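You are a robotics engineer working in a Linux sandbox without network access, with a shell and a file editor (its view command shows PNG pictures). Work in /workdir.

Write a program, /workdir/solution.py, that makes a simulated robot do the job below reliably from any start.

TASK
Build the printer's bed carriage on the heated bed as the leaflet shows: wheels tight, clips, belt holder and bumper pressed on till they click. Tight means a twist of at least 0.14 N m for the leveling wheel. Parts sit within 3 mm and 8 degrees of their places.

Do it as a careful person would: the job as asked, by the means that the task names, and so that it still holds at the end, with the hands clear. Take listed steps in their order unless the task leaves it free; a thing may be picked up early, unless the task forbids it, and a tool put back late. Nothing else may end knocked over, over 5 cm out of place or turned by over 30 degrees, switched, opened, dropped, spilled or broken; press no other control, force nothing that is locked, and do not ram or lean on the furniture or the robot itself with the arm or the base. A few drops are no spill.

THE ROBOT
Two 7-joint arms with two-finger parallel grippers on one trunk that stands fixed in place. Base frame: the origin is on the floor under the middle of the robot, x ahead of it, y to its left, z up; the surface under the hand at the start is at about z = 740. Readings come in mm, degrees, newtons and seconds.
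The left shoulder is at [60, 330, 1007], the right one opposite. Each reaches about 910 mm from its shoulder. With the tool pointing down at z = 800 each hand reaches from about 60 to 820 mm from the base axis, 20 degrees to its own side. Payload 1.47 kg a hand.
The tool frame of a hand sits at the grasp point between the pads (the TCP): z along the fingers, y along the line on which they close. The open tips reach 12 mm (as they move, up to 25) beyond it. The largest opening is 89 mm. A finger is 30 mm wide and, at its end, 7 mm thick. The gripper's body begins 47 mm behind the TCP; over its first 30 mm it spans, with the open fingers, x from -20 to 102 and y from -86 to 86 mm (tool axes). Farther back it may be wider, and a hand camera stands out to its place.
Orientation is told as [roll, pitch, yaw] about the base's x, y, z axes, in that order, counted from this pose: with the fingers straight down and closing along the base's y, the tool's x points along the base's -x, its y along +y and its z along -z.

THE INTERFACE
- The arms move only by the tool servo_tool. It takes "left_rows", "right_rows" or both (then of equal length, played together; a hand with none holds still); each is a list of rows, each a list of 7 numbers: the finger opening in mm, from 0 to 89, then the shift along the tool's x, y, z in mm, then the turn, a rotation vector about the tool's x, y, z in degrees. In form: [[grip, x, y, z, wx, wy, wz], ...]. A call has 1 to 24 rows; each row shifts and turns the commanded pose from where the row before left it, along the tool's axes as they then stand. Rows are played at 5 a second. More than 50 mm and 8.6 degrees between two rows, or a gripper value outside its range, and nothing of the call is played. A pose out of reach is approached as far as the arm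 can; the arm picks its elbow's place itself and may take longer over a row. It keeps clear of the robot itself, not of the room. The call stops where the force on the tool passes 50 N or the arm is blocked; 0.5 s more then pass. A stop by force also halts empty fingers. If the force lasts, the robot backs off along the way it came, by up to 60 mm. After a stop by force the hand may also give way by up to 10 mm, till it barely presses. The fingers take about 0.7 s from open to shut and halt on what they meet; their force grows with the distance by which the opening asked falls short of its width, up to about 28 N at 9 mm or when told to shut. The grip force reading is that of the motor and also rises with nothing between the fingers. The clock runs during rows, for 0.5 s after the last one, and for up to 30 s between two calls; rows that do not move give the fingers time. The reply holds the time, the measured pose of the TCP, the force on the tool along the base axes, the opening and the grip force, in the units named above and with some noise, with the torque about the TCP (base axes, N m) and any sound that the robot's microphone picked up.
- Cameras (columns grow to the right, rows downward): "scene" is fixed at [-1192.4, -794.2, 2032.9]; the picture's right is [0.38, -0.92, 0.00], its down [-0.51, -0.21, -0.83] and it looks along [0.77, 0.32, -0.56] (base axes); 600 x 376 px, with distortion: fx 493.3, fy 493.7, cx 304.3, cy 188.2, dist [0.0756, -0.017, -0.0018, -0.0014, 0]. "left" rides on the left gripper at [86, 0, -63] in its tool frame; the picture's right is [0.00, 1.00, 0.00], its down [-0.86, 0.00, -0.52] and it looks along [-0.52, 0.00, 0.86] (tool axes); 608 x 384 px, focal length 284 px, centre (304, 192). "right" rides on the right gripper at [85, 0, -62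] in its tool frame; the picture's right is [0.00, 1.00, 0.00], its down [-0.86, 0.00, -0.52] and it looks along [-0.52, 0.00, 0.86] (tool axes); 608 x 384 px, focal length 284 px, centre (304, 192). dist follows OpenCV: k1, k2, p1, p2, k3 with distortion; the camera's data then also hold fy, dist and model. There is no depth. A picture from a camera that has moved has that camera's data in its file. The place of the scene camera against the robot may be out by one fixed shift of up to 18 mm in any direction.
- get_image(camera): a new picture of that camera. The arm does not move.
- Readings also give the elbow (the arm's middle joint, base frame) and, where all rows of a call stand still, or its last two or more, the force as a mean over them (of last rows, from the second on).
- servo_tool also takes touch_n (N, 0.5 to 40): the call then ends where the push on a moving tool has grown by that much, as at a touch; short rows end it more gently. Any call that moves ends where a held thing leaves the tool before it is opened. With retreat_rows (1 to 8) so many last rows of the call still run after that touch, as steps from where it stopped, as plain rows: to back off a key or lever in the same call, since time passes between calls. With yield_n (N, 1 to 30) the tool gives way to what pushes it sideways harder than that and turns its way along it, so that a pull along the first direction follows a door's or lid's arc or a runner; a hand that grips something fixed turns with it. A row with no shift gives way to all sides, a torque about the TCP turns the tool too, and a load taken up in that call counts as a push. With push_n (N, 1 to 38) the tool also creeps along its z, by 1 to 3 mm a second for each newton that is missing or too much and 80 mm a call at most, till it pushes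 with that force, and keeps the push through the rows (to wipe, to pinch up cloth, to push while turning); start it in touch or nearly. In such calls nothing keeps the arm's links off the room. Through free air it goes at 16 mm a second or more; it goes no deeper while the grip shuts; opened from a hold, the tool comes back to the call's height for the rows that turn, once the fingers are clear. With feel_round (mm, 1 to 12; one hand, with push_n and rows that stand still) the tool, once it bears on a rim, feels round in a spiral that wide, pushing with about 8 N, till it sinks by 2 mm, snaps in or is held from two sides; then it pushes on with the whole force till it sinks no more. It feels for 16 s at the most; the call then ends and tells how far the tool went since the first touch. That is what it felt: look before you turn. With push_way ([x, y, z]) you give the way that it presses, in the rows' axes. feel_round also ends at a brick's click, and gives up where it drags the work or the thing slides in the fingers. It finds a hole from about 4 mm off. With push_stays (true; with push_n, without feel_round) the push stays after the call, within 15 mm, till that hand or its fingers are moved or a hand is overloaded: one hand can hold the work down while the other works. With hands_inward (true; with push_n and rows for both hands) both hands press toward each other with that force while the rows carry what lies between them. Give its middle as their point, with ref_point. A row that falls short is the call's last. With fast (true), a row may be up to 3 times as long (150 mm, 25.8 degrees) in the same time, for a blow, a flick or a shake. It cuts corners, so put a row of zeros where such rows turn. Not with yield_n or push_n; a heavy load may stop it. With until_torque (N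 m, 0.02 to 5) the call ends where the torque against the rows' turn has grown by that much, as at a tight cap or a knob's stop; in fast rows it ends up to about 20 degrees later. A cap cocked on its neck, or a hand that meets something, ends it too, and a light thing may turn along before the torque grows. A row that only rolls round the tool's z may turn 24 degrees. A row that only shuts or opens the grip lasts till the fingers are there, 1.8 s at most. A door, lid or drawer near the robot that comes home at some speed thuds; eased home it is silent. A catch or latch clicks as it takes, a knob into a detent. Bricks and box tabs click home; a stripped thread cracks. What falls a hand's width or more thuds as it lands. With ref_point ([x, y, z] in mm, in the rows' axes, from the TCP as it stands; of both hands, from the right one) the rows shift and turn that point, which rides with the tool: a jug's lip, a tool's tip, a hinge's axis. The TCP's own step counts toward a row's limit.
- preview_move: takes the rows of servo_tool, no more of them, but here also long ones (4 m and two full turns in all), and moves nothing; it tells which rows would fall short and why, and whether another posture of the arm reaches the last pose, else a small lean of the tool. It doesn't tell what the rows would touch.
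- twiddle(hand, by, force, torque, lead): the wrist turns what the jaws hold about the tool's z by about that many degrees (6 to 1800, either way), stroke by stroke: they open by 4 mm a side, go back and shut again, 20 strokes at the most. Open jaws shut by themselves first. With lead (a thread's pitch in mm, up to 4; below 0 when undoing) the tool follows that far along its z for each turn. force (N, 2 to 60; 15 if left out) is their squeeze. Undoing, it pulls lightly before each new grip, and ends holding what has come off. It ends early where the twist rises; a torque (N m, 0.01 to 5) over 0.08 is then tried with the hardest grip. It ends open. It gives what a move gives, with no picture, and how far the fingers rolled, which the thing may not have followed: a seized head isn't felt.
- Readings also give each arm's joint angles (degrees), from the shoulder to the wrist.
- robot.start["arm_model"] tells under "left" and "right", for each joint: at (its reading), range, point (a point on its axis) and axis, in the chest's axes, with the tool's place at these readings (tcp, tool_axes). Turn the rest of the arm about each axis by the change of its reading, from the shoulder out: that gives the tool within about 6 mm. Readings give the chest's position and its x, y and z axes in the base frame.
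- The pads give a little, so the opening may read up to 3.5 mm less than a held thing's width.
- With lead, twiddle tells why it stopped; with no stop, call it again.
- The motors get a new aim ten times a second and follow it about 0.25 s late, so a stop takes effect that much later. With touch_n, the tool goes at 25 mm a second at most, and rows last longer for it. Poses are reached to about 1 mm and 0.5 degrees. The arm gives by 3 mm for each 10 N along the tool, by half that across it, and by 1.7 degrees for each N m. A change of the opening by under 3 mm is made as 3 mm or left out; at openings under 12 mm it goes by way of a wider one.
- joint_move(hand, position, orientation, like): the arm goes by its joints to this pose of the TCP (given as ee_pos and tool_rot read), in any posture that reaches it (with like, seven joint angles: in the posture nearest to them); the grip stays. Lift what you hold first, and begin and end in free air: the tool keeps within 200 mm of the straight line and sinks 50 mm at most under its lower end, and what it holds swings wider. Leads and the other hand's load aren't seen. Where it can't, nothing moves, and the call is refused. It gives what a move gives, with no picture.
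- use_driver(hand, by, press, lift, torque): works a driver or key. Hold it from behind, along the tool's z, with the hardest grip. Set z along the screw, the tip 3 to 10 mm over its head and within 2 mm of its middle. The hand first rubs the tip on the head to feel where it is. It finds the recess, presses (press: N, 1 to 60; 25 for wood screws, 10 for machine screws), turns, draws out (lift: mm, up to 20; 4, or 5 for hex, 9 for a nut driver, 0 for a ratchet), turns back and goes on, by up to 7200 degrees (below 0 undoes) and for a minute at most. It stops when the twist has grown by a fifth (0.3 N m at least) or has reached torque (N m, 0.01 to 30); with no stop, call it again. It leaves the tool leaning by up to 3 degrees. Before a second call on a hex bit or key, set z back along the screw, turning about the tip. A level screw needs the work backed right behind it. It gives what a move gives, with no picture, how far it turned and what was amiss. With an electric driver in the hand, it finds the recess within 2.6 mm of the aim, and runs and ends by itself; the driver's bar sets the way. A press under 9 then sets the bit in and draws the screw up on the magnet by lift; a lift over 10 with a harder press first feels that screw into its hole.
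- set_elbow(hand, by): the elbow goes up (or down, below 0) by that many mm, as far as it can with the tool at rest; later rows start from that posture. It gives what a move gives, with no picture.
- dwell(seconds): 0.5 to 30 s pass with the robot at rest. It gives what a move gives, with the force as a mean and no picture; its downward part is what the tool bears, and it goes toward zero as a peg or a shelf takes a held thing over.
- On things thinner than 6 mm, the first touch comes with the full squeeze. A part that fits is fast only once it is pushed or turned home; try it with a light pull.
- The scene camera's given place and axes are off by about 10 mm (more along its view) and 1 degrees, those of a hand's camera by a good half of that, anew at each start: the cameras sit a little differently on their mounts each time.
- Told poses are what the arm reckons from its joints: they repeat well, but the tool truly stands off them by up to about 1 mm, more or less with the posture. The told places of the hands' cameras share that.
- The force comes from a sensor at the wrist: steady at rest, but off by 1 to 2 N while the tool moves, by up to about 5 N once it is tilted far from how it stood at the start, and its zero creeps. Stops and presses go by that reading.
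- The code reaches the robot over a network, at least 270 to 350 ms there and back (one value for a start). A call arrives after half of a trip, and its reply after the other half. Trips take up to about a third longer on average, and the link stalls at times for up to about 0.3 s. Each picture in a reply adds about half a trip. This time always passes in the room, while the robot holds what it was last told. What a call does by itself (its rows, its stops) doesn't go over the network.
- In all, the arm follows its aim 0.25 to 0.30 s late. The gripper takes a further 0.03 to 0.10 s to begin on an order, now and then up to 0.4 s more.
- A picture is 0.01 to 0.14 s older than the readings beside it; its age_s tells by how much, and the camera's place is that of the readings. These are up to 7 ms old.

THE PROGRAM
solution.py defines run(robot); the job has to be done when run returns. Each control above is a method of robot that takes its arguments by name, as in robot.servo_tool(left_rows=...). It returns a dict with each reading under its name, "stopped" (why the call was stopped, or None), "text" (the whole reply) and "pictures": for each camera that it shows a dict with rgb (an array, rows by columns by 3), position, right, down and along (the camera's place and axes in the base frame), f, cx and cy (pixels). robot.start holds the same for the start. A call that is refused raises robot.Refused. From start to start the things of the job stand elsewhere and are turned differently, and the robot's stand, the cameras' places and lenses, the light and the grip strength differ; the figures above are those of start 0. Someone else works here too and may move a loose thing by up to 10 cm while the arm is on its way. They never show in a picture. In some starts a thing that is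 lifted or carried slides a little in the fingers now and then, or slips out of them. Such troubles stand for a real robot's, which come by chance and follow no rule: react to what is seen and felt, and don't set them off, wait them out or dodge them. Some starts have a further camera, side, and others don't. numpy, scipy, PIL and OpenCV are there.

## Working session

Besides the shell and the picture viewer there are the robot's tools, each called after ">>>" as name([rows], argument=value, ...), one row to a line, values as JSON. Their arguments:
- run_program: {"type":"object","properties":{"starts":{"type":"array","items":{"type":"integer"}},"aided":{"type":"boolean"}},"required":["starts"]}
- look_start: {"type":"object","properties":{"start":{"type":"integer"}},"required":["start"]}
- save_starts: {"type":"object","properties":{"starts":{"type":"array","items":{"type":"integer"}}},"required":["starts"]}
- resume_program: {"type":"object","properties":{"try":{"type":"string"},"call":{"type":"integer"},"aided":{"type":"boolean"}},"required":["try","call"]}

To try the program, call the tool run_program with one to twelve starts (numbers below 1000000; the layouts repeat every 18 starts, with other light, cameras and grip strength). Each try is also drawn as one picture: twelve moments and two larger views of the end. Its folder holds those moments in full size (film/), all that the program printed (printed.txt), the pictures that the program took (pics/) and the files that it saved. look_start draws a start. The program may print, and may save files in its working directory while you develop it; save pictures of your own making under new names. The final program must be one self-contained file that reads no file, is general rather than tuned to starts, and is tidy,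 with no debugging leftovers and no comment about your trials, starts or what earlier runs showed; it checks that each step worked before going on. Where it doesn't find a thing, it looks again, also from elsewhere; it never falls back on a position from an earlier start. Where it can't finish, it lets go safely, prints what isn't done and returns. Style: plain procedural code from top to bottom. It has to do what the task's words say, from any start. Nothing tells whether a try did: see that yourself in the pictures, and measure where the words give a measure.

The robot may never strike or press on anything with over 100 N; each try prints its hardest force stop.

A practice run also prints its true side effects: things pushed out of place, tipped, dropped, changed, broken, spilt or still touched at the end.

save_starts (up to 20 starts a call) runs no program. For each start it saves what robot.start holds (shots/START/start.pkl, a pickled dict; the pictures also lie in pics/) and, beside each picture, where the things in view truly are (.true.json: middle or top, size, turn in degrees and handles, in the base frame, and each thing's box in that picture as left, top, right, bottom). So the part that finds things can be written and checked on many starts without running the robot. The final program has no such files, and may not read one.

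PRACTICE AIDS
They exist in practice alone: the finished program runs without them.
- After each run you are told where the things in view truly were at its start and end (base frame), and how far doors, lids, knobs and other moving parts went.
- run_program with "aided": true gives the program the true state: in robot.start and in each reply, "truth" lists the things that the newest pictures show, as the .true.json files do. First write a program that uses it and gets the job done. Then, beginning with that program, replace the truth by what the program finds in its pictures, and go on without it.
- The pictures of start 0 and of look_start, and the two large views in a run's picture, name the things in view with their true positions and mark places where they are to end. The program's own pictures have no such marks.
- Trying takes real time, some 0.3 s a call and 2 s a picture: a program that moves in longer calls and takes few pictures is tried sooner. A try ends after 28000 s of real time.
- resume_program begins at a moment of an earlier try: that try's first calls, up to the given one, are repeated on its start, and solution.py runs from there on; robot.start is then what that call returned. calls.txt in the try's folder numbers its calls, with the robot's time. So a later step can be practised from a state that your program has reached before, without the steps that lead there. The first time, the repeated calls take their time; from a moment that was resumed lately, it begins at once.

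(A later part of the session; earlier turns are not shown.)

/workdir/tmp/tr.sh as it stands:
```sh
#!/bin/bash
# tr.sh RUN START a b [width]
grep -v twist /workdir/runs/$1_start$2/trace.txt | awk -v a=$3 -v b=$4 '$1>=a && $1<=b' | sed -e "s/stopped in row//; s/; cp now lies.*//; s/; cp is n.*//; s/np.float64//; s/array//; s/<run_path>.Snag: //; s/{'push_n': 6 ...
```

```bash
cd /workdir; python3 tmp/drops.py 033 | cut -c1-230; tmp/tr.sh 033 17 50 150 150 | head -24
```

```text
start0 56 cover [85. ok D(26,28) S.89(-28,23,8)r0 X.82(-27,22,8)r0
start0 192 short spacer ok D(86,85) S.43(85,86,11)r0 X.39(85,86,10)r0 X.34(85,85,11)r0 X.12(-100,99,6)r1
start0 385 wheel [85. ok D(87,-34) S.58(81,-106,21)r1a X.56(82,-106,20)r1
start0 478 wheel [-85. ok D(-84,-84) S.41(-102,-80,19)r1 X.37(-105,-79,20)r1 X.36(-103,-78,20)r1 slip d_the_part S.33(-144,-63,10)r1a X.62(-158,-64,-3)r0
start0 716 bearing [ ok D(-39,-79) X.39(-143,-191,-1)r0
start0 769 bearing [-34 ok D(-73,-92) X.36(-85,-139,-1)r0 X.44(-170,-6,-2)r0
start0 852 clip [34.3 ok D(83,-121) X.55(122,-222,-1)r0 X.56(10,-274,-1)r0 X.69(101,-184,1)r1
start0 984 clip [ ok D(5,-128) X.69(11,-180,1)r1
start0 1063 clip [-34.3 ok D(-33,43) S.38(-25,48,35)r0 X.28(-19,45,39)r2 X.31(-25,52,39)r1 NR NR FM S.40(-24,49,34)r0 X.29(-19,45,39)r2 X.34(-25,48,38)r0a X.75(-36,180,2)r1
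start0 1444 bumper [-85. FAIL D(-99,7) X.52(-147,30,-1)r2 X.51(13,-276,-1)r1 X.59(4,-273,-1)r2 X.50(11,-273,-1)r1 X.58(11,-275,-1)r2 mper_go_in X.50(11,-272,-0)r1 X.61(11,-271,-1)r2 X.51(12,-282,-1)r1 X.61(10,-274,-1)r2 X.50(14,-2
start0 2699 holder [0. ok D(-30,347) X.72(-24,399,0)r1 X.52(-171,-90,2)r0
start13 65 cover [85. FAIL D(-32,245) S.12(-123,103,4)r0 X.10(-106,93,10)r0 X.10(55,109,9)r0 X.09(-94,-106,7)r0a X.11(-112,-102,1)r0a NS S.11(109,92,11)r0 X.14(92,105,8)r0 X.09(-93,-106,8)r0 X.13(-112,-107,3)r0a X.11(53,110,7)r
start17 67 cover [85. FAIL D(-117,-35) S.16(76,122,10)r0 X.13(93,106,8)r0 X.13(92,106,8)r0 X.11(126,67,-0)r0 X.13(125,56,-2)r0 X.25(-166,-17,-1)r0 FM S.16(76,122,10)r0 X.16(92,106,8)r0 X.14(125,56,-2)r0 X.22(-165,-20,1)r0a X.20
start3 54 cover [85. FAIL D(27,147) S.17(76,121,9)r0 X.12(93,110,9)r0 X.11(93,110,8)r0 X.07(92,67,8)r0 X.08(-92,-104,10)r0 NS S.15(76,122,10)r0 X.16(93,110,9)r0 X.08(-106,-104,8)r0 X.11(93,110,8)r0 X.15(93,106,8)r0 NS S.15(78,
start7 54 cover [85. FAIL D(-66,179) S.18(122,-75,10)r0 X.13(106,-93,8)r0a X.09(92,71,8)r0 X.08(-123,106,4)r0 X.08(105,-112,4)r0 NS S.22(121,-66,10)r0 X.11(133,-86,-2)r0a X.12(105,-93,8)r0 X.10(-105,105,7)r0 X.07(66,-109,8)r0 
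start9 103 tall spacer ok D(-108,-137) X.98(-127,-190,0)r0
start9 176 short spacer ok D(55,-52) S.63(36,-106,8)r0 X.64(36,-106,8)r0
start9 236 plate [0. ok slip on_its_way P+
start9 318 wheel [-85. ok D(-116,-420) X.53(-119,-458,-2)r0
start9 359 wheel [-85. ok slip on_its_way X.55(41,-359,-3)r0
start9 429 bearing [ ok D(6,-72) X.29(-5,-141,-2)r0
start9 552 clip [ ok D(-49,-123) S.68(-32,-128,6)r2a X.54(-31,-127,7)r2 X.71(-170,-154,5)r3 X.62(-174,-153,2)r1
start9 770 bumper [-85. ok D(-138,183) X.47(-171,232,-1)r1 X.51(-176,26,-1)r1 X.53(-178,26,-1)r2 X.49(-176,-152,-2)r1 X.55(-173,-154,-1)r2 mper_go_in X.46(-176,-242,-1)r1 X.57(-178,-154,-1)r2 X.48(-174,-242,-1)r1 X.59(-176,-150
start9 1145 holder [0. ok D(-144,146) X.63(-175,187,2)r0
 67 178 found [592.7 -49.5 749. ] {}
 67 178 == cover [85. 85.]
 67 178 plan right seat [417.7 -90.7 740. ] [677.7 35.4 749. ] lean 10/10 cost 2.8
 69 185 measure cover (([-0.1, -0.8, -0. ]), (-0.0)) TRUE l cover [0.1 0.9 0. ] y-150.0 t0
 74 194 held w 19.8
 76 198 DROP cover [-117. -35.2 58.4]
 77 199 RECOVER dropped
 91 223 stray cover 0.16 [ 75.8 121.9 9.9] 0 flat TRUE g wheel [ 99.5 -99.4 -11.9] y-54.0 t0
 104 274 exam cover 0.13 [ 92.7 106.5 7.7] 0 flat TRUE g wheel [ 82.6 -84. -9.7] y-54.0 t0
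 112 295 exam cover 0.13 [ 92.4 106.3 7.8] 0 flat TRUE g wheel [ 83. -83.8 -9.8] y-54.0 t0
 120 315 exam cover 0.11 [126.1 67.1 -0.3] 0 flat TRUE g wheel [ 49.2 -44.6 -1.7] y-54.0 t0
 131 343 exam cover 0.13 [125.2 56.3 -1.9] 0 flat TRUE g wheel [ 50.1 -33.8 -0.1] y-54.0 t0
 141 369 exam cover 0.25 [-165.7 -17.3 -1. ] 0 flat TRUE l cover [-7. 4.8 0. ] y-122.0 t180
 141 369 plan left RELAY [421.7 -85.3 740. ] [ 386.2 -106.1 740. ] lean 35/35 cost 9.0
 148 393 measure cover (([-0.5, -1.3, 0. ]), (-0.1)) TRUE l cover [-6.5 6.1 0. ] y-122.0 t180
```

```bash
cd /workdir; cat build.sh; wc -l src/*.py; ls tries 2>/dev/null | tail -5; ls
```

```text
#!/bin/bash
# build.sh [extra files]: the program, with development tracing if files are given
cat src/[a-y]_*.py "$@" > solution.py; python3 -m pyflakes solution.py 2>/dev/null | head; python3 -c "import ast;ast.parse(open('solution.py').read())"
   89 src/a_geom.py
   51 src/b_model.py
   55 src/c_shapes.py
  143 src/d_fit.py
  325 src/e_arms.py
   67 src/f_look.py
   98 src/g_find.py
  231 src/h_parts.py
  223 src/i_plan.py
  222 src/j_handle.py
  219 src/k_job.py
 1723 total
build.sh
old
pics
probe.sh
runs
shots
solution.py
src
start0
tmp
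```

```bash
cd /workdir; cat src/k_job.py src/h_parts.py
```

```text
# ---------------------------------------------------------------- the job

# The leaflet's steps: the part, what it goes on, and its pose there.
STEPS = ([("cover", "bed", level(*CORNERS[0], 0))]
         + [("tall spacer", "bed", level(*corner, 0)) for corner in CORNERS[1:]]
         + [("short spacer", "bed", level(*CORNERS[0], 3)), ("plate", "bed", level(0, 0, 18))]
         + [("wheel", "plate", level(*corner, 4)) for corner in CORNERS]
         + [("bearing", "plate", level(*seat, 6)) for seat in SEATS]
         + [("clip", "plate", level(*seat, 4)) for seat in SEATS]
         + [("bumper", "plate", level(-85, 0, 4)), ("holder", "plate", level(0, 0, 4))])
LIKELY_STRAY, POSSIBLE_STRAY = 0.4, 0.18
BED_VIEWS = ((240, 0, 35), (220, 120, 25), (190, 30, 0), (230, -90, 15))
CLOSE_VIEWS = ((170, -80, 0), (170, 80, 0), (170, 0, 20))
SURVEYS = ((((-120, 130), (130, 130), (130, 390), (-120, 390)), 0, 40),
           (((-170, 20), (-170, 260), (0, 260), (170, 260), (170, 20), (20, 500)), 40, 20),
           (((-150, 130), (150, 130), (150, 400), (-150, 400), (0, 620)), -50, 30))


def missing(kind):
    """How many parts of this kind are not accounted for."""
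    return sum(step[0] == kind for step in STEPS) - sum(thing["kind"] == kind for thing in cell["things"])


def survey(hand, spots, twist, lean):
    """Pictures of the table on one hand's side of the bed."""
    for ahead, aside in spots:
        try:
            yield look_at(hand, carry(only("bed")["place"], (ahead, sign_of(hand) * aside, TABLE - BED_TOP)), 270,
                          sign_of(hand) * twist, lean)
        except Snag:
            continue


def pictures_of(spots, views):
    """Pictures of each spot from each distance, twist and lean that the hand can take up."""
    pictures = []
    for spot, view in itertools.product(spots, views):
        with contextlib.suppress(Snag):
            pictures.append(look_at(nearer_hand(np.mean(spots, 0)), spot, *view))
    if not pictures:
        raise Snag("no place to look from")
    return pictures


def search_table(kinds):
    """Look again at parts that are one too many, then all over the table, until none of these kinds is short."""
    for spot in [middle_of(thing) for thing in loose_parts() if missing(thing["kind"]) < 0]:
        note_parts(look_at(nearer_hand(spot), spot, 170, 0, 20))
    for (spots, twist, lean), hand in itertools.product(SURVEYS[1:] + SURVEYS[:1], reversed(HANDS)):
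        pictures = survey(hand, spots, twist, lean)
        while any(missing(kind) > 0 for kind in kinds) and (picture := next(pictures, None)):
            note_parts(picture)


def find_workplace():
    """Find the bed and the leaflet, calibrate both hand cameras on the bed, and find everything else."""
    for hand in HANDS:
        move(hand, shifted(tool(hand), parking(hand)[:3, 3] - tool(hand)[:3, 3]))
        straighten(hand, parking(hand))
    wide = {hand: look_at(hand, (600, sign_of(hand) * 130, TABLE), 360, sign_of(hand) * 20, 50) for hand in HANDS}
    bed = new_thing("bed", find_bed(wide.values())[1], "fixed")
    new_thing("leaflet", find_leaflet(wide.values())[1], "fixed")
    plate = new_thing("plate", find_plate(wide.values(), TABLE + REST_HEIGHT)[1], "loose")
    pictures = []
    for hand in reversed(HANDS):
        target = carry(bed["place"], (-20, 20 * sign_of(hand), 0))
        views = [look_at(hand, target, distance, sign_of(hand) * twist, lean) for distance, twist, lean in BED_VIEWS]
        table = list(survey(hand, *SURVEYS[0]))
        cell["mount"][hand], bed["place"] = calibrate([wide[hand], *views, *table[:2]], cell["mount"][hand],
                                                      bed["place"])
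        cell["wood"][hand] = np.median([wood_colour(picture) for picture in table], 0)
        pictures += [dict(picture, camera=picture["tool"] @ cell["mount"][hand]) for picture in views + table]
    plate["place"] = find_plate(pictures, TABLE + REST_HEIGHT)[1]
    new_thing("rest", raised(plate["place"], -REST_HEIGHT), "fixed")
    new_thing("rack", find_rack(pictures, bed["place"])[1], "fixed")
    for picture in pictures:
        note_parts(picture)
    search_table(COLOURS)
    for thing in loose_parts():
        thing["doubtful"] = rest_of(thing["kind"], thing["place"]) != 0
    cell["area"] = ConvexHull([middle_of(thing)[:2] for thing in things_that_are("loose") + [bed]]).equations


def examine(stray, seat):
    """The score and pose of a part, seen from close by and from three sides."""
    spots = [middle_of(stray)]
    return find_strays(stray["kind"], pictures_of(spots, CLOSE_VIEWS), spots, seat)[0]


def search_bed(kind, seat):
    """Look for a part on the bed and the plate; a faint sighting counts only if it is not on the table."""
    bed = only("bed")["place"]
    pictures = pictures_of(carry(bed, [(-85, 75, 0), (20, 75, 0), (-30, 0, 0), (20, -75, 0), (-85, -75, 0)]),
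                           [(220, 0, 30)])
    for picture in pictures:
        note_parts(picture)
    if missing(kind) <= 0:
        return
    spots = carry(bed, list(itertools.product(range(-120, 121, 48), range(-120, 121, 48), [0])))
    best = (POSSIBLE_STRAY, None)
    for _, guess in find_strays(kind, pictures, spots, seat)[:4]:
        score, place = examine({"kind": kind, "shape": SHAPES[kind], "place": guess}, seat)
        score *= 0.6 ** sum(length(carry(place, SHAPES[kind]["points"].mean(0)) - spot) < 12 for spot in cell["vain"])
        best = max(best, (score, place), key=lambda each: each[0])
        if score > LIKELY_STRAY:
            break
    else:
        search_table([kind])
    if best[1] is not None and missing(kind) > 0:
        new_thing(kind, best[1], "loose", quality=2.0, examined=True)


def search_plate(spot):
    """Find the plate anew, on its rest, on the table, on the screws or askew between them."""
    pictures = pictures_of([spot], [(300, twist, 30) for twist in (-45, 45, 0)])
    guesses = [find_plate(pictures, TABLE + height)[1] for height in (5, 15, REST_HEIGHT, 35)]
    fits = [fit(pictures, SHAPES["plate"], guess @ pose(turn=tilt), (3, 3, 4, 2, 2, 2))
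            for guess in guesses for tilt in itertools.product((-8, 0, 8), (-8, 0, 8), [0])]
    place, share = max(fits, key=lambda each: each[1])
    if share > 0.35:
        new_thing("plate", place, "loose")
    else:
        cell["lost"].append(place[:3, 3])


def look_for(kind, seat):
    """Make sure of the loose parts of a kind: where any went missing, farther afield, and from close by."""
    if kind == "plate":
        if not things_that_are("loose", kind):
            search_plate(cell["lost"].pop() if cell["lost"] else only("rest")["place"][:3, 3])
        return
    if cell["lost"] or not things_that_are("loose", kind):
        while cell["lost"]:
            spot = cell["lost"].pop()
            note_parts(look_at(nearer_hand(spot), spot, 250, 0, 25))
        if missing(kind) > 0:
            search_bed(kind, seat)
    for part in things_that_are("loose", kind):
        if part["doubtful"]:
            forget(part)
            score, place = examine(part, seat)
            if score > POSSIBLE_STRAY:
                new_thing(kind, place, "loose", quality=2.0, examined=True)


def recover():
    """Get the hand that was at work free and empty."""
    hand, held = cell["busy"], cell["held"]
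    cell["aim"][hand] = tool(hand)
    if held and reading(hand, "width") > 4:
        move(hand, raised(tool(hand), 30), stride=6)
        try:
            set_down(held["place"])["doubtful"] = True
            return
        except Snag:
            if reading(hand, "width") > 4:
                touch_down(hand, raised(tool(hand), TABLE - tool(hand)[2, 3]), 2.5)
    if held:
        cell["held"] = None
        cell["lost"].append(np.array([*tool(hand)[:2, 3], TABLE]))
    set_grip(hand, max(cell["grip"][hand], reading(hand, "width") + 8))
    move(hand, raised(tool(hand), 40), stride=6)


def bring(kind, base, offset):
    """Bring a part of this kind to its place, if need be by way of the table; returns the part."""
    for _ in range(5):
        look_for(kind, base["place"] @ offset)
        if not things_that_are("loose", kind):
            raise Snag(f"no {kind} is to be seen")
        plan = plan_next_move(kind, base["place"] @ offset)
        cell["failed"].append(plan["start"] @ plan["grasp"])
        pick(plan)
        cell["failed"][-1] = plan["goal"] @ plan["grasp"]
        part = seat(base, inverse(base["place"]) @ plan["goal"]) if plan["seating"] else set_down(plan["goal"])
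        cell["failed"].pop()
        if plan["seating"]:
            return part
    raise Snag(f"no hold lets the {kind} go in")


def install(kind, base, offset):
    """Do one step of the leaflet, with new tries after whatever goes wrong."""
    part, cell["vain"] = None, []
    for _ in range(10):
        try:
            if not any(thing is part for thing in things_that_are("fitted")):
                part = bring(kind, base, offset)
            check_place(part)
            if kind == "wheel":
                tighten(part)
            if kind in ("clip", "bumper", "holder"):
                press(part)
            return
        except Snag as snag:
            print(f"{snag}: trying again")
            recover()
    raise Snag(f"the {kind} could not be fitted")


def run(robot):
    cell.update(robot=robot, reply=robot.start, things=[], held=None, busy="left", clicked=False, failed=[],
                lost=[], wood={})
    cell.update(aim={hand: tool(hand) for hand in HANDS}, grip={hand: WIDE_OPEN for hand in HANDS},
                mount={hand: told_mount(hand) for hand in HANDS})
    steps = list(STEPS)
    try:
        find_workplace()
        while steps:
            kind, base, offset = steps[0]
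            install(kind, only(base), offset)
            steps.pop(0)
    except Snag as trouble:
        print(f"Stopped: {trouble}. Not done: {', '.join(step[0] for step in steps)}.")
    for hand in HANDS:
        with contextlib.suppress(Snag):
            park(hand)


# ---------------------------------------------------------------- finding the small parts

COLOURS = {"cover": "orange", "tall spacer": "red", "wheel": "yellow", "clip": "green", "holder": "purple",
           "short spacer": "grey", "bearing": "grey", "bumper": "grey"}
UPRIGHT, TIPPED, ROLLED, OVERTURNED = (pose(turn=turn) for turn in ((0, 0, 0), (0, -90, 0), (90, 0, 0), (180, 0, 0)))
# The ways in which a part can rest, the usual one first, each with the turn after which it looks the same.
RESTS = {"cover": [(UPRIGHT, 360)], "plate": [(UPRIGHT, 360)],
         "tall spacer": [(UPRIGHT, 1), (TIPPED, 180)],
         "short spacer": [(UPRIGHT, 1), (TIPPED, 180)],
         "wheel": [(UPRIGHT, 1), (TIPPED, 180)],
         "bearing": [(UPRIGHT, 180), (TIPPED, 1)],
         "clip": [(TIPPED, 360), (UPRIGHT, 180), (OVERTURNED, 180), (ROLLED, 360)],
         "bumper": [(UPRIGHT, 1), (TIPPED, 360), (OVERTURNED, 1)],
         "holder": [(UPRIGHT, 180), (TIPPED, 360), (ROLLED, 360), (OVERTURNED, 180)]}
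LETTERING = [patch(-101, -80, -40, 40), patch(90, 101, -70, 31), patch(90, 108, 43, 63)]
HOLES = {"short spacer": [(15 * UP, UP), (0 * UP, -UP)], "bumper": [(0 * UP, -UP)],
         "bearing": [(7.5 * UP + 12 * heading(end), heading(end)) for end in (0, 180)]}


def resting(kind, rest, spot, yaw):
    """The pose of a part that rests with its middle over a spot."""
    points = carry(rest, SHAPES[kind]["points"])
    foot = (points.min(0) + points.max(0)) / 2
    return level(*spot, yaw) @ shifted(rest, (-foot[0], -foot[1], -points[:, 2].min()))


def rest_of(kind, place):
    return int(np.argmax([rest[2, :3] @ place[2, :3] for rest, _ in RESTS[kind]]))


def part_colours(picture):
    """How well each pixel has each of the parts' colours."""
    colours = log_colours(picture) - cell["wood"][picture["hand"]] + (0.15, 0.33, 0)
    warm, red = colours[..., :2] @ heading(65)[:2], colours[..., :2] @ heading(-25)[:2]
    hue = np.degrees(np.arctan2(-red, warm))
    lit = ramp(picture["smooth"].max(2), 14, 24)
    wooden = ((np.abs(red) < 0.07) & (warm > 0.12) & (warm < 0.7)) * lit
    around = (cv2.blur(warm * wooden, (81, 81)) + 0.003) / (cv2.blur(wooden, (81, 81)) + 0.01)
    light = colours[..., 2] - cv2.blur(colours[..., 2] * wooden, (41, 41)) / (cv2.blur(wooden, (41, 41)) + 0.01)
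    grey = lit * ramp(warm / around, 0.85, 0.5) * ramp(np.abs(red), 0.2, 0.12)
    dark = ramp(light, -0.9, -1.3) * grown(cv2.erode(grey, np.ones((4, 4))), 9)
    return {"red": lit * ramp(red, 0.15, 0.35) * ramp(hue, -29, -35) * ramp(hue, -80, -65),
            "orange": lit * ramp(red, 0.03, 0.12) * ramp(hue, -38, -32) * ramp(hue, -4, -9),
            "yellow": lit * ramp(red, -0.08, -0.18) * ramp(hue, 32, 24) * ramp(warm, 0.35, 0.55),
            "green": lit * ramp(red, -0.1, -0.28) * ramp(hue, 27, 36) * ramp(hue, 100, 85),
            "purple": lit * ramp(red, 0.12, 0.3) * ramp(hue, -85, -100) * ramp(hue, -160, -145),
            "grey": ramp(warm, -0.45, -0.25) * np.maximum(grey, dark),
            "wood": wooden * ramp(warm / around, 0.5, 0.7)}


def silhouette(picture, shape, place):
    return paint(np.zeros(picture["rgb"].shape[:2], np.float32), outlines_in(picture, shape["bodies"], place), 1)


def grown(mask, by):
    return cv2.dilate(mask, np.ones((2 * by + 1, 2 * by + 1)))


def best_overlay(picture, mask, kind, rest, yaws, spot):
    """The pose near a spot in which the part's outline covers the mask best, and how well."""
    best = (-1.0, None)
    centre = project(picture, spot + 8 * UP)
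    half = int(30 * picture["f"] / max(carry(inverse(picture["camera"]), spot)[2], 60)) + 6
    window = cv2.getRectSubPix(mask, (3 * half, 3 * half), tuple(centre))
    for yaw in yaws:
        outlines = outlines_in(picture, SHAPES[kind]["bodies"], resting(kind, rest, spot, yaw))
        drawn = paint(np.zeros((2 * half, 2 * half), np.float32), [each - centre + half - 0.5 for each in outlines], 1)
        covered, near = (cv2.matchTemplate(window, each, cv2.TM_CCORR) for each in (drawn, grown(drawn, half // 5)))
        scores = covered / np.sqrt(drawn.sum() * (near + 1))
        if scores.max() > best[0]:
            shift = np.array(np.unravel_index(scores.argmax(), scores.shape))[::-1] - half / 2
            found = onto_height(picture, centre + shift, spot[2] + 8) - 8 * UP
            best = (float(scores.max()), resting(kind, rest, found, yaw))
    return best


def hole_contrast(picture, kind, place):
    """Above 0 if the part's holes that face the camera look dark, below 0 if they do not."""
    eye = carry(inverse(place), picture["camera"][:3, 3])
    light = log_colours(picture)[..., 2]
    for centre, normal in HOLES.get(kind, []):
        facing = np.dot(eye - centre, normal) / length(eye - centre)
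        if facing > 0.3:
            hole = cv2.getRectSubPix(light, (3, 3), tuple(project(picture, carry(place, centre)))).min()
            face = np.percentile(light[silhouette(picture, SHAPES[kind], place) > 0], 70)
            return 2 * ramp(face - hole, 0.2, 0.7) - 1
    return 0.0


def identify(picture, mask, kinds, spot):
    """The score, kind and pose of the part that a patch of colour shows."""
    guesses = [(0.0, None, None)]
    for kind in kinds:
        for k, (rest, period) in enumerate(RESTS[kind]):
            for first in range(0, period, 60):
                cover, place = best_overlay(picture, mask, kind, rest, range(0, period, 15)[first // 15:][:4], spot)
                if cover > 0.6:
                    place, share = fit([picture], SHAPES[kind], place, (1.5, 1.5, 0.1, 0, 0, 5 * (period > 1)))
                    score = cover + 0.5 * share + 0.1 * hole_contrast(picture, kind, place) - 0.12 * (k > 0)
                    guesses.append((score, kind, place))
    return max(guesses, key=lambda guess: guess[0])


def loose_parts():
    return [thing for thing in things_that_are("loose") if thing["kind"] in COLOURS]


def table_pixels(picture):
    """A mask of the pixels in which a loose part can show."""
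    free = open_pixels(picture)
    free[:3] = free[-3:] = free[:, :3] = free[:, -3:] = 0
    for thing in cell["things"]:
        if thing["kind"] != "rack" and not (thing["state"] == "loose" and thing["kind"] in COLOURS):
            free *= 1 - grown(silhouette(picture, thing["shape"], thing["place"]), 2)
    return free


def share_of(mask, drawn):
    return float((mask * drawn).sum() / max(drawn.sum(), 1))


def patches_of(picture, mask):
    """The spots on the table where the mask has a patch of about a part's size."""
    solid = cv2.morphologyEx((mask > 0.5).astype(np.uint8), cv2.MORPH_OPEN, np.ones((3, 3)))
    _, _, boxes, centres = cv2.connectedComponentsWithStats(cv2.morphologyEx(solid, cv2.MORPH_CLOSE, np.ones((5, 5))))
    for (left, top, wide, high, size), centre in zip(boxes[1:], centres[1:]):
        spot = onto_height(picture, centre, TABLE + 8) - 8 * UP
        sight = spot - picture["camera"][:3, 3]
        area = size * (sight @ picture["camera"][:3, 2] / picture["f"]) ** 2
        whole = min(left, top, mask.shape[1] - left - wide, mask.shape[0] - top - high) > 4
        if whole and 70 < area < 4000 and -sight[2] > 0.5 * length(sight):
            yield spot


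def note_sighting(kind, place, quality):
    """Keep a sighting, unless something was seen better in the same place; it is doubtful if it is news."""
    new = new_thing(kind, place, "loose", quality=quality, doubtful=True)
    rivals = [thing for thing in loose_parts() if length((middle_of(thing) - middle_of(new))[:2]) < 15]
    for thing in sorted(rivals, key=lambda thing: thing["quality"])[:-1]:
        forget(thing)
        if thing["kind"] == kind and rest_of(kind, thing["place"]) == rest_of(kind, place):
            new.update(doubtful=thing["doubtful"], examined=thing["examined"])


def note_parts(picture):
    """Bring the list of loose parts up to date with a picture."""
    colours, free = part_colours(picture), table_pixels(picture)
    for thing in loose_parts():
        drawn = silhouette(picture, thing["shape"], thing["place"])
        if (share_of(free, grown(drawn, 4)) > 0.99 and share_of(colours["wood"], drawn) > 0.75
                and fit([picture], thing["shape"], thing["place"], (1, 1, 0.1, 0, 0, 1))[1] < 0.35):
            forget(thing)
    for colour in sorted(set(COLOURS.values())):
        mask = colours[colour].astype(np.float32) * free
        for spot in patches_of(picture, mask):
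            score, kind, place = identify(picture, mask, [kind for kind in COLOURS if COLOURS[kind] == colour], spot)
            if kind:
                drawn = silhouette(picture, SHAPES[kind], place)
                ring = (grown(drawn, 9) - grown(drawn, 3)) * free
                score -= 0.5 * (1 - share_of(colours["wood"], ring)) + 1.5 * (1 - share_of(free, grown(drawn, 1)))
                if score > 0.93:
                    note_sighting(kind, place, score - length(spot - picture["camera"][:3, 3]) / 1500)


def clues(picture, kind):
    """Maps of the edges in eight directions that no known thing explains, and last one of the part's colour."""
    colours, free = part_colours(picture), open_pixels(picture)
    for thing in cell["things"]:
        if COLOURS.get(thing["kind"]) == COLOURS[kind]:
            free *= 1 - grown(silhouette(picture, thing["shape"], thing["place"]), 2)
    if COLOURS[kind] == "green":
        paint(free, outlines_in(picture, JIG_BLOCKS, only("bed")["place"]), 0)
    colour = (colours[COLOURS[kind]] * free * (0.15 if COLOURS[kind] == "grey" else 0.5)).astype(np.float32)
    paint(free, outlines_in(picture, LETTERING, only("bed")["place"]), 0)
    for other in set(COLOURS.values()) - {"grey", COLOURS[kind]}:
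        free *= grown(1 - colours[other], 2)
    for thing in cell["things"]:
        edges = visible_edges(picture, thing["shape"], thing["place"])[0]
        for pixel in project(picture, carry(thing["place"], edges)):
            cv2.circle(free, pixel.round().astype(int).tolist(), 2, 0, -1)
    across, down = (cv2.Sobel(np.log(picture["smooth"] + 25), -1, *way) for way in ((1, 0), (0, 1)))
    slopes = np.array([np.linalg.norm(x * across + y * down, axis=2) for x, y, _ in map(heading, np.arange(8) * 22.5)])
    edges = free * (slopes > 0.9 * slopes.max(0)) * slopes ** 2 / (slopes ** 2 + 0.6 ** 2)
    edges = [cv2.GaussianBlur(each.astype(np.float32), (0, 0), 1.0) for each in edges]
    return np.array([each - cv2.blur(each, (25, 25)) for each in edges] + [colour - cv2.blur(colour, (81, 81))])


def evidence(picture, maps, shape, place, shifts):
    """How well the clues bear out a pose, after each of the shifts."""
    points, normals = visible_edges(dict(picture, blockers=[]), shape, place)
    if len(points) < 12:
        return np.zeros(len(shifts))
    thin = slice(None, None, 1 + len(points) // 60)
    ways = np.round(np.arctan2(normals[thin, 1], normals[thin, 0]) * 8 / np.pi).astype(int) % 8
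    points = np.vstack([points[thin], 0.8 * points[thin] + 0.2 * shape["points"].mean(0)])
    middle = carry(place, shape["points"].mean(0))
    moves = project(picture, middle + shifts) - project(picture, middle)
    pixels = (project(picture, carry(place, points)) + moves[:, None] + 0.5).astype(int)
    pixels = pixels.clip(0, np.array(maps.shape[:0:-1]) - 1)
    return 2 * maps[np.r_[ways, 0 * ways + 8], pixels[..., 1], pixels[..., 0]].mean(1)


def find_strays(kind, pictures, spots, seat):
    """Scores and poses, best first and well apart, of a part that lies anyhow near the spots, or in its seat."""
    shape, maps = SHAPES[kind], [clues(picture, kind) for picture in pictures]

    def support(place, shifts):
        return np.sort([evidence(*view, shape, place, shifts) for view in zip(pictures, maps)], 0)[-3:].mean(0)

    tile = np.array(list(itertools.product(np.arange(-24, 25, 1.5), np.arange(-24, 25, 1.5), [0])))
    floors = cv2.erode(height_map(1), np.ones((9, 9))), height_map(1), height_map(8)
    guesses = []
    for spot in np.array(spots) * (1, 1, 0):
        shifts = np.unique(np.vstack([tile + np.outer(height_at(floor, spot + tile), UP) for floor in floors]), axis=0)
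        for rest, period in RESTS[kind]:
            for yaw in range(0, period, 15):
                place = resting(kind, rest, spot + BED_TOP * UP, yaw)
                scores = support(place, shifts - BED_TOP * UP)
                guesses.append((scores.max(), shifted(place, shifts[scores.argmax()] - BED_TOP * UP)))
    fits = []
    for guess in [seat] + [place for _, place in sorted(guesses, key=lambda guess: -guess[0])[:24]]:
        for spread, trust in (((2, 2, 0.5, 0, 0, 6), 1.0), ((2, 2, 3, 8, 8, 6), 0.92)):
            place = fit(pictures, shape, guess, spread)[0]
            fits.append((trust * support(place, np.zeros((1, 3)))[0], place))
    strays = []
    for score, place in sorted(fits, key=lambda each: -each[0]):
        if all(flat_gap(place, other) > 30 for _, other in strays):
            strays.append((score, place))
    return strays
```

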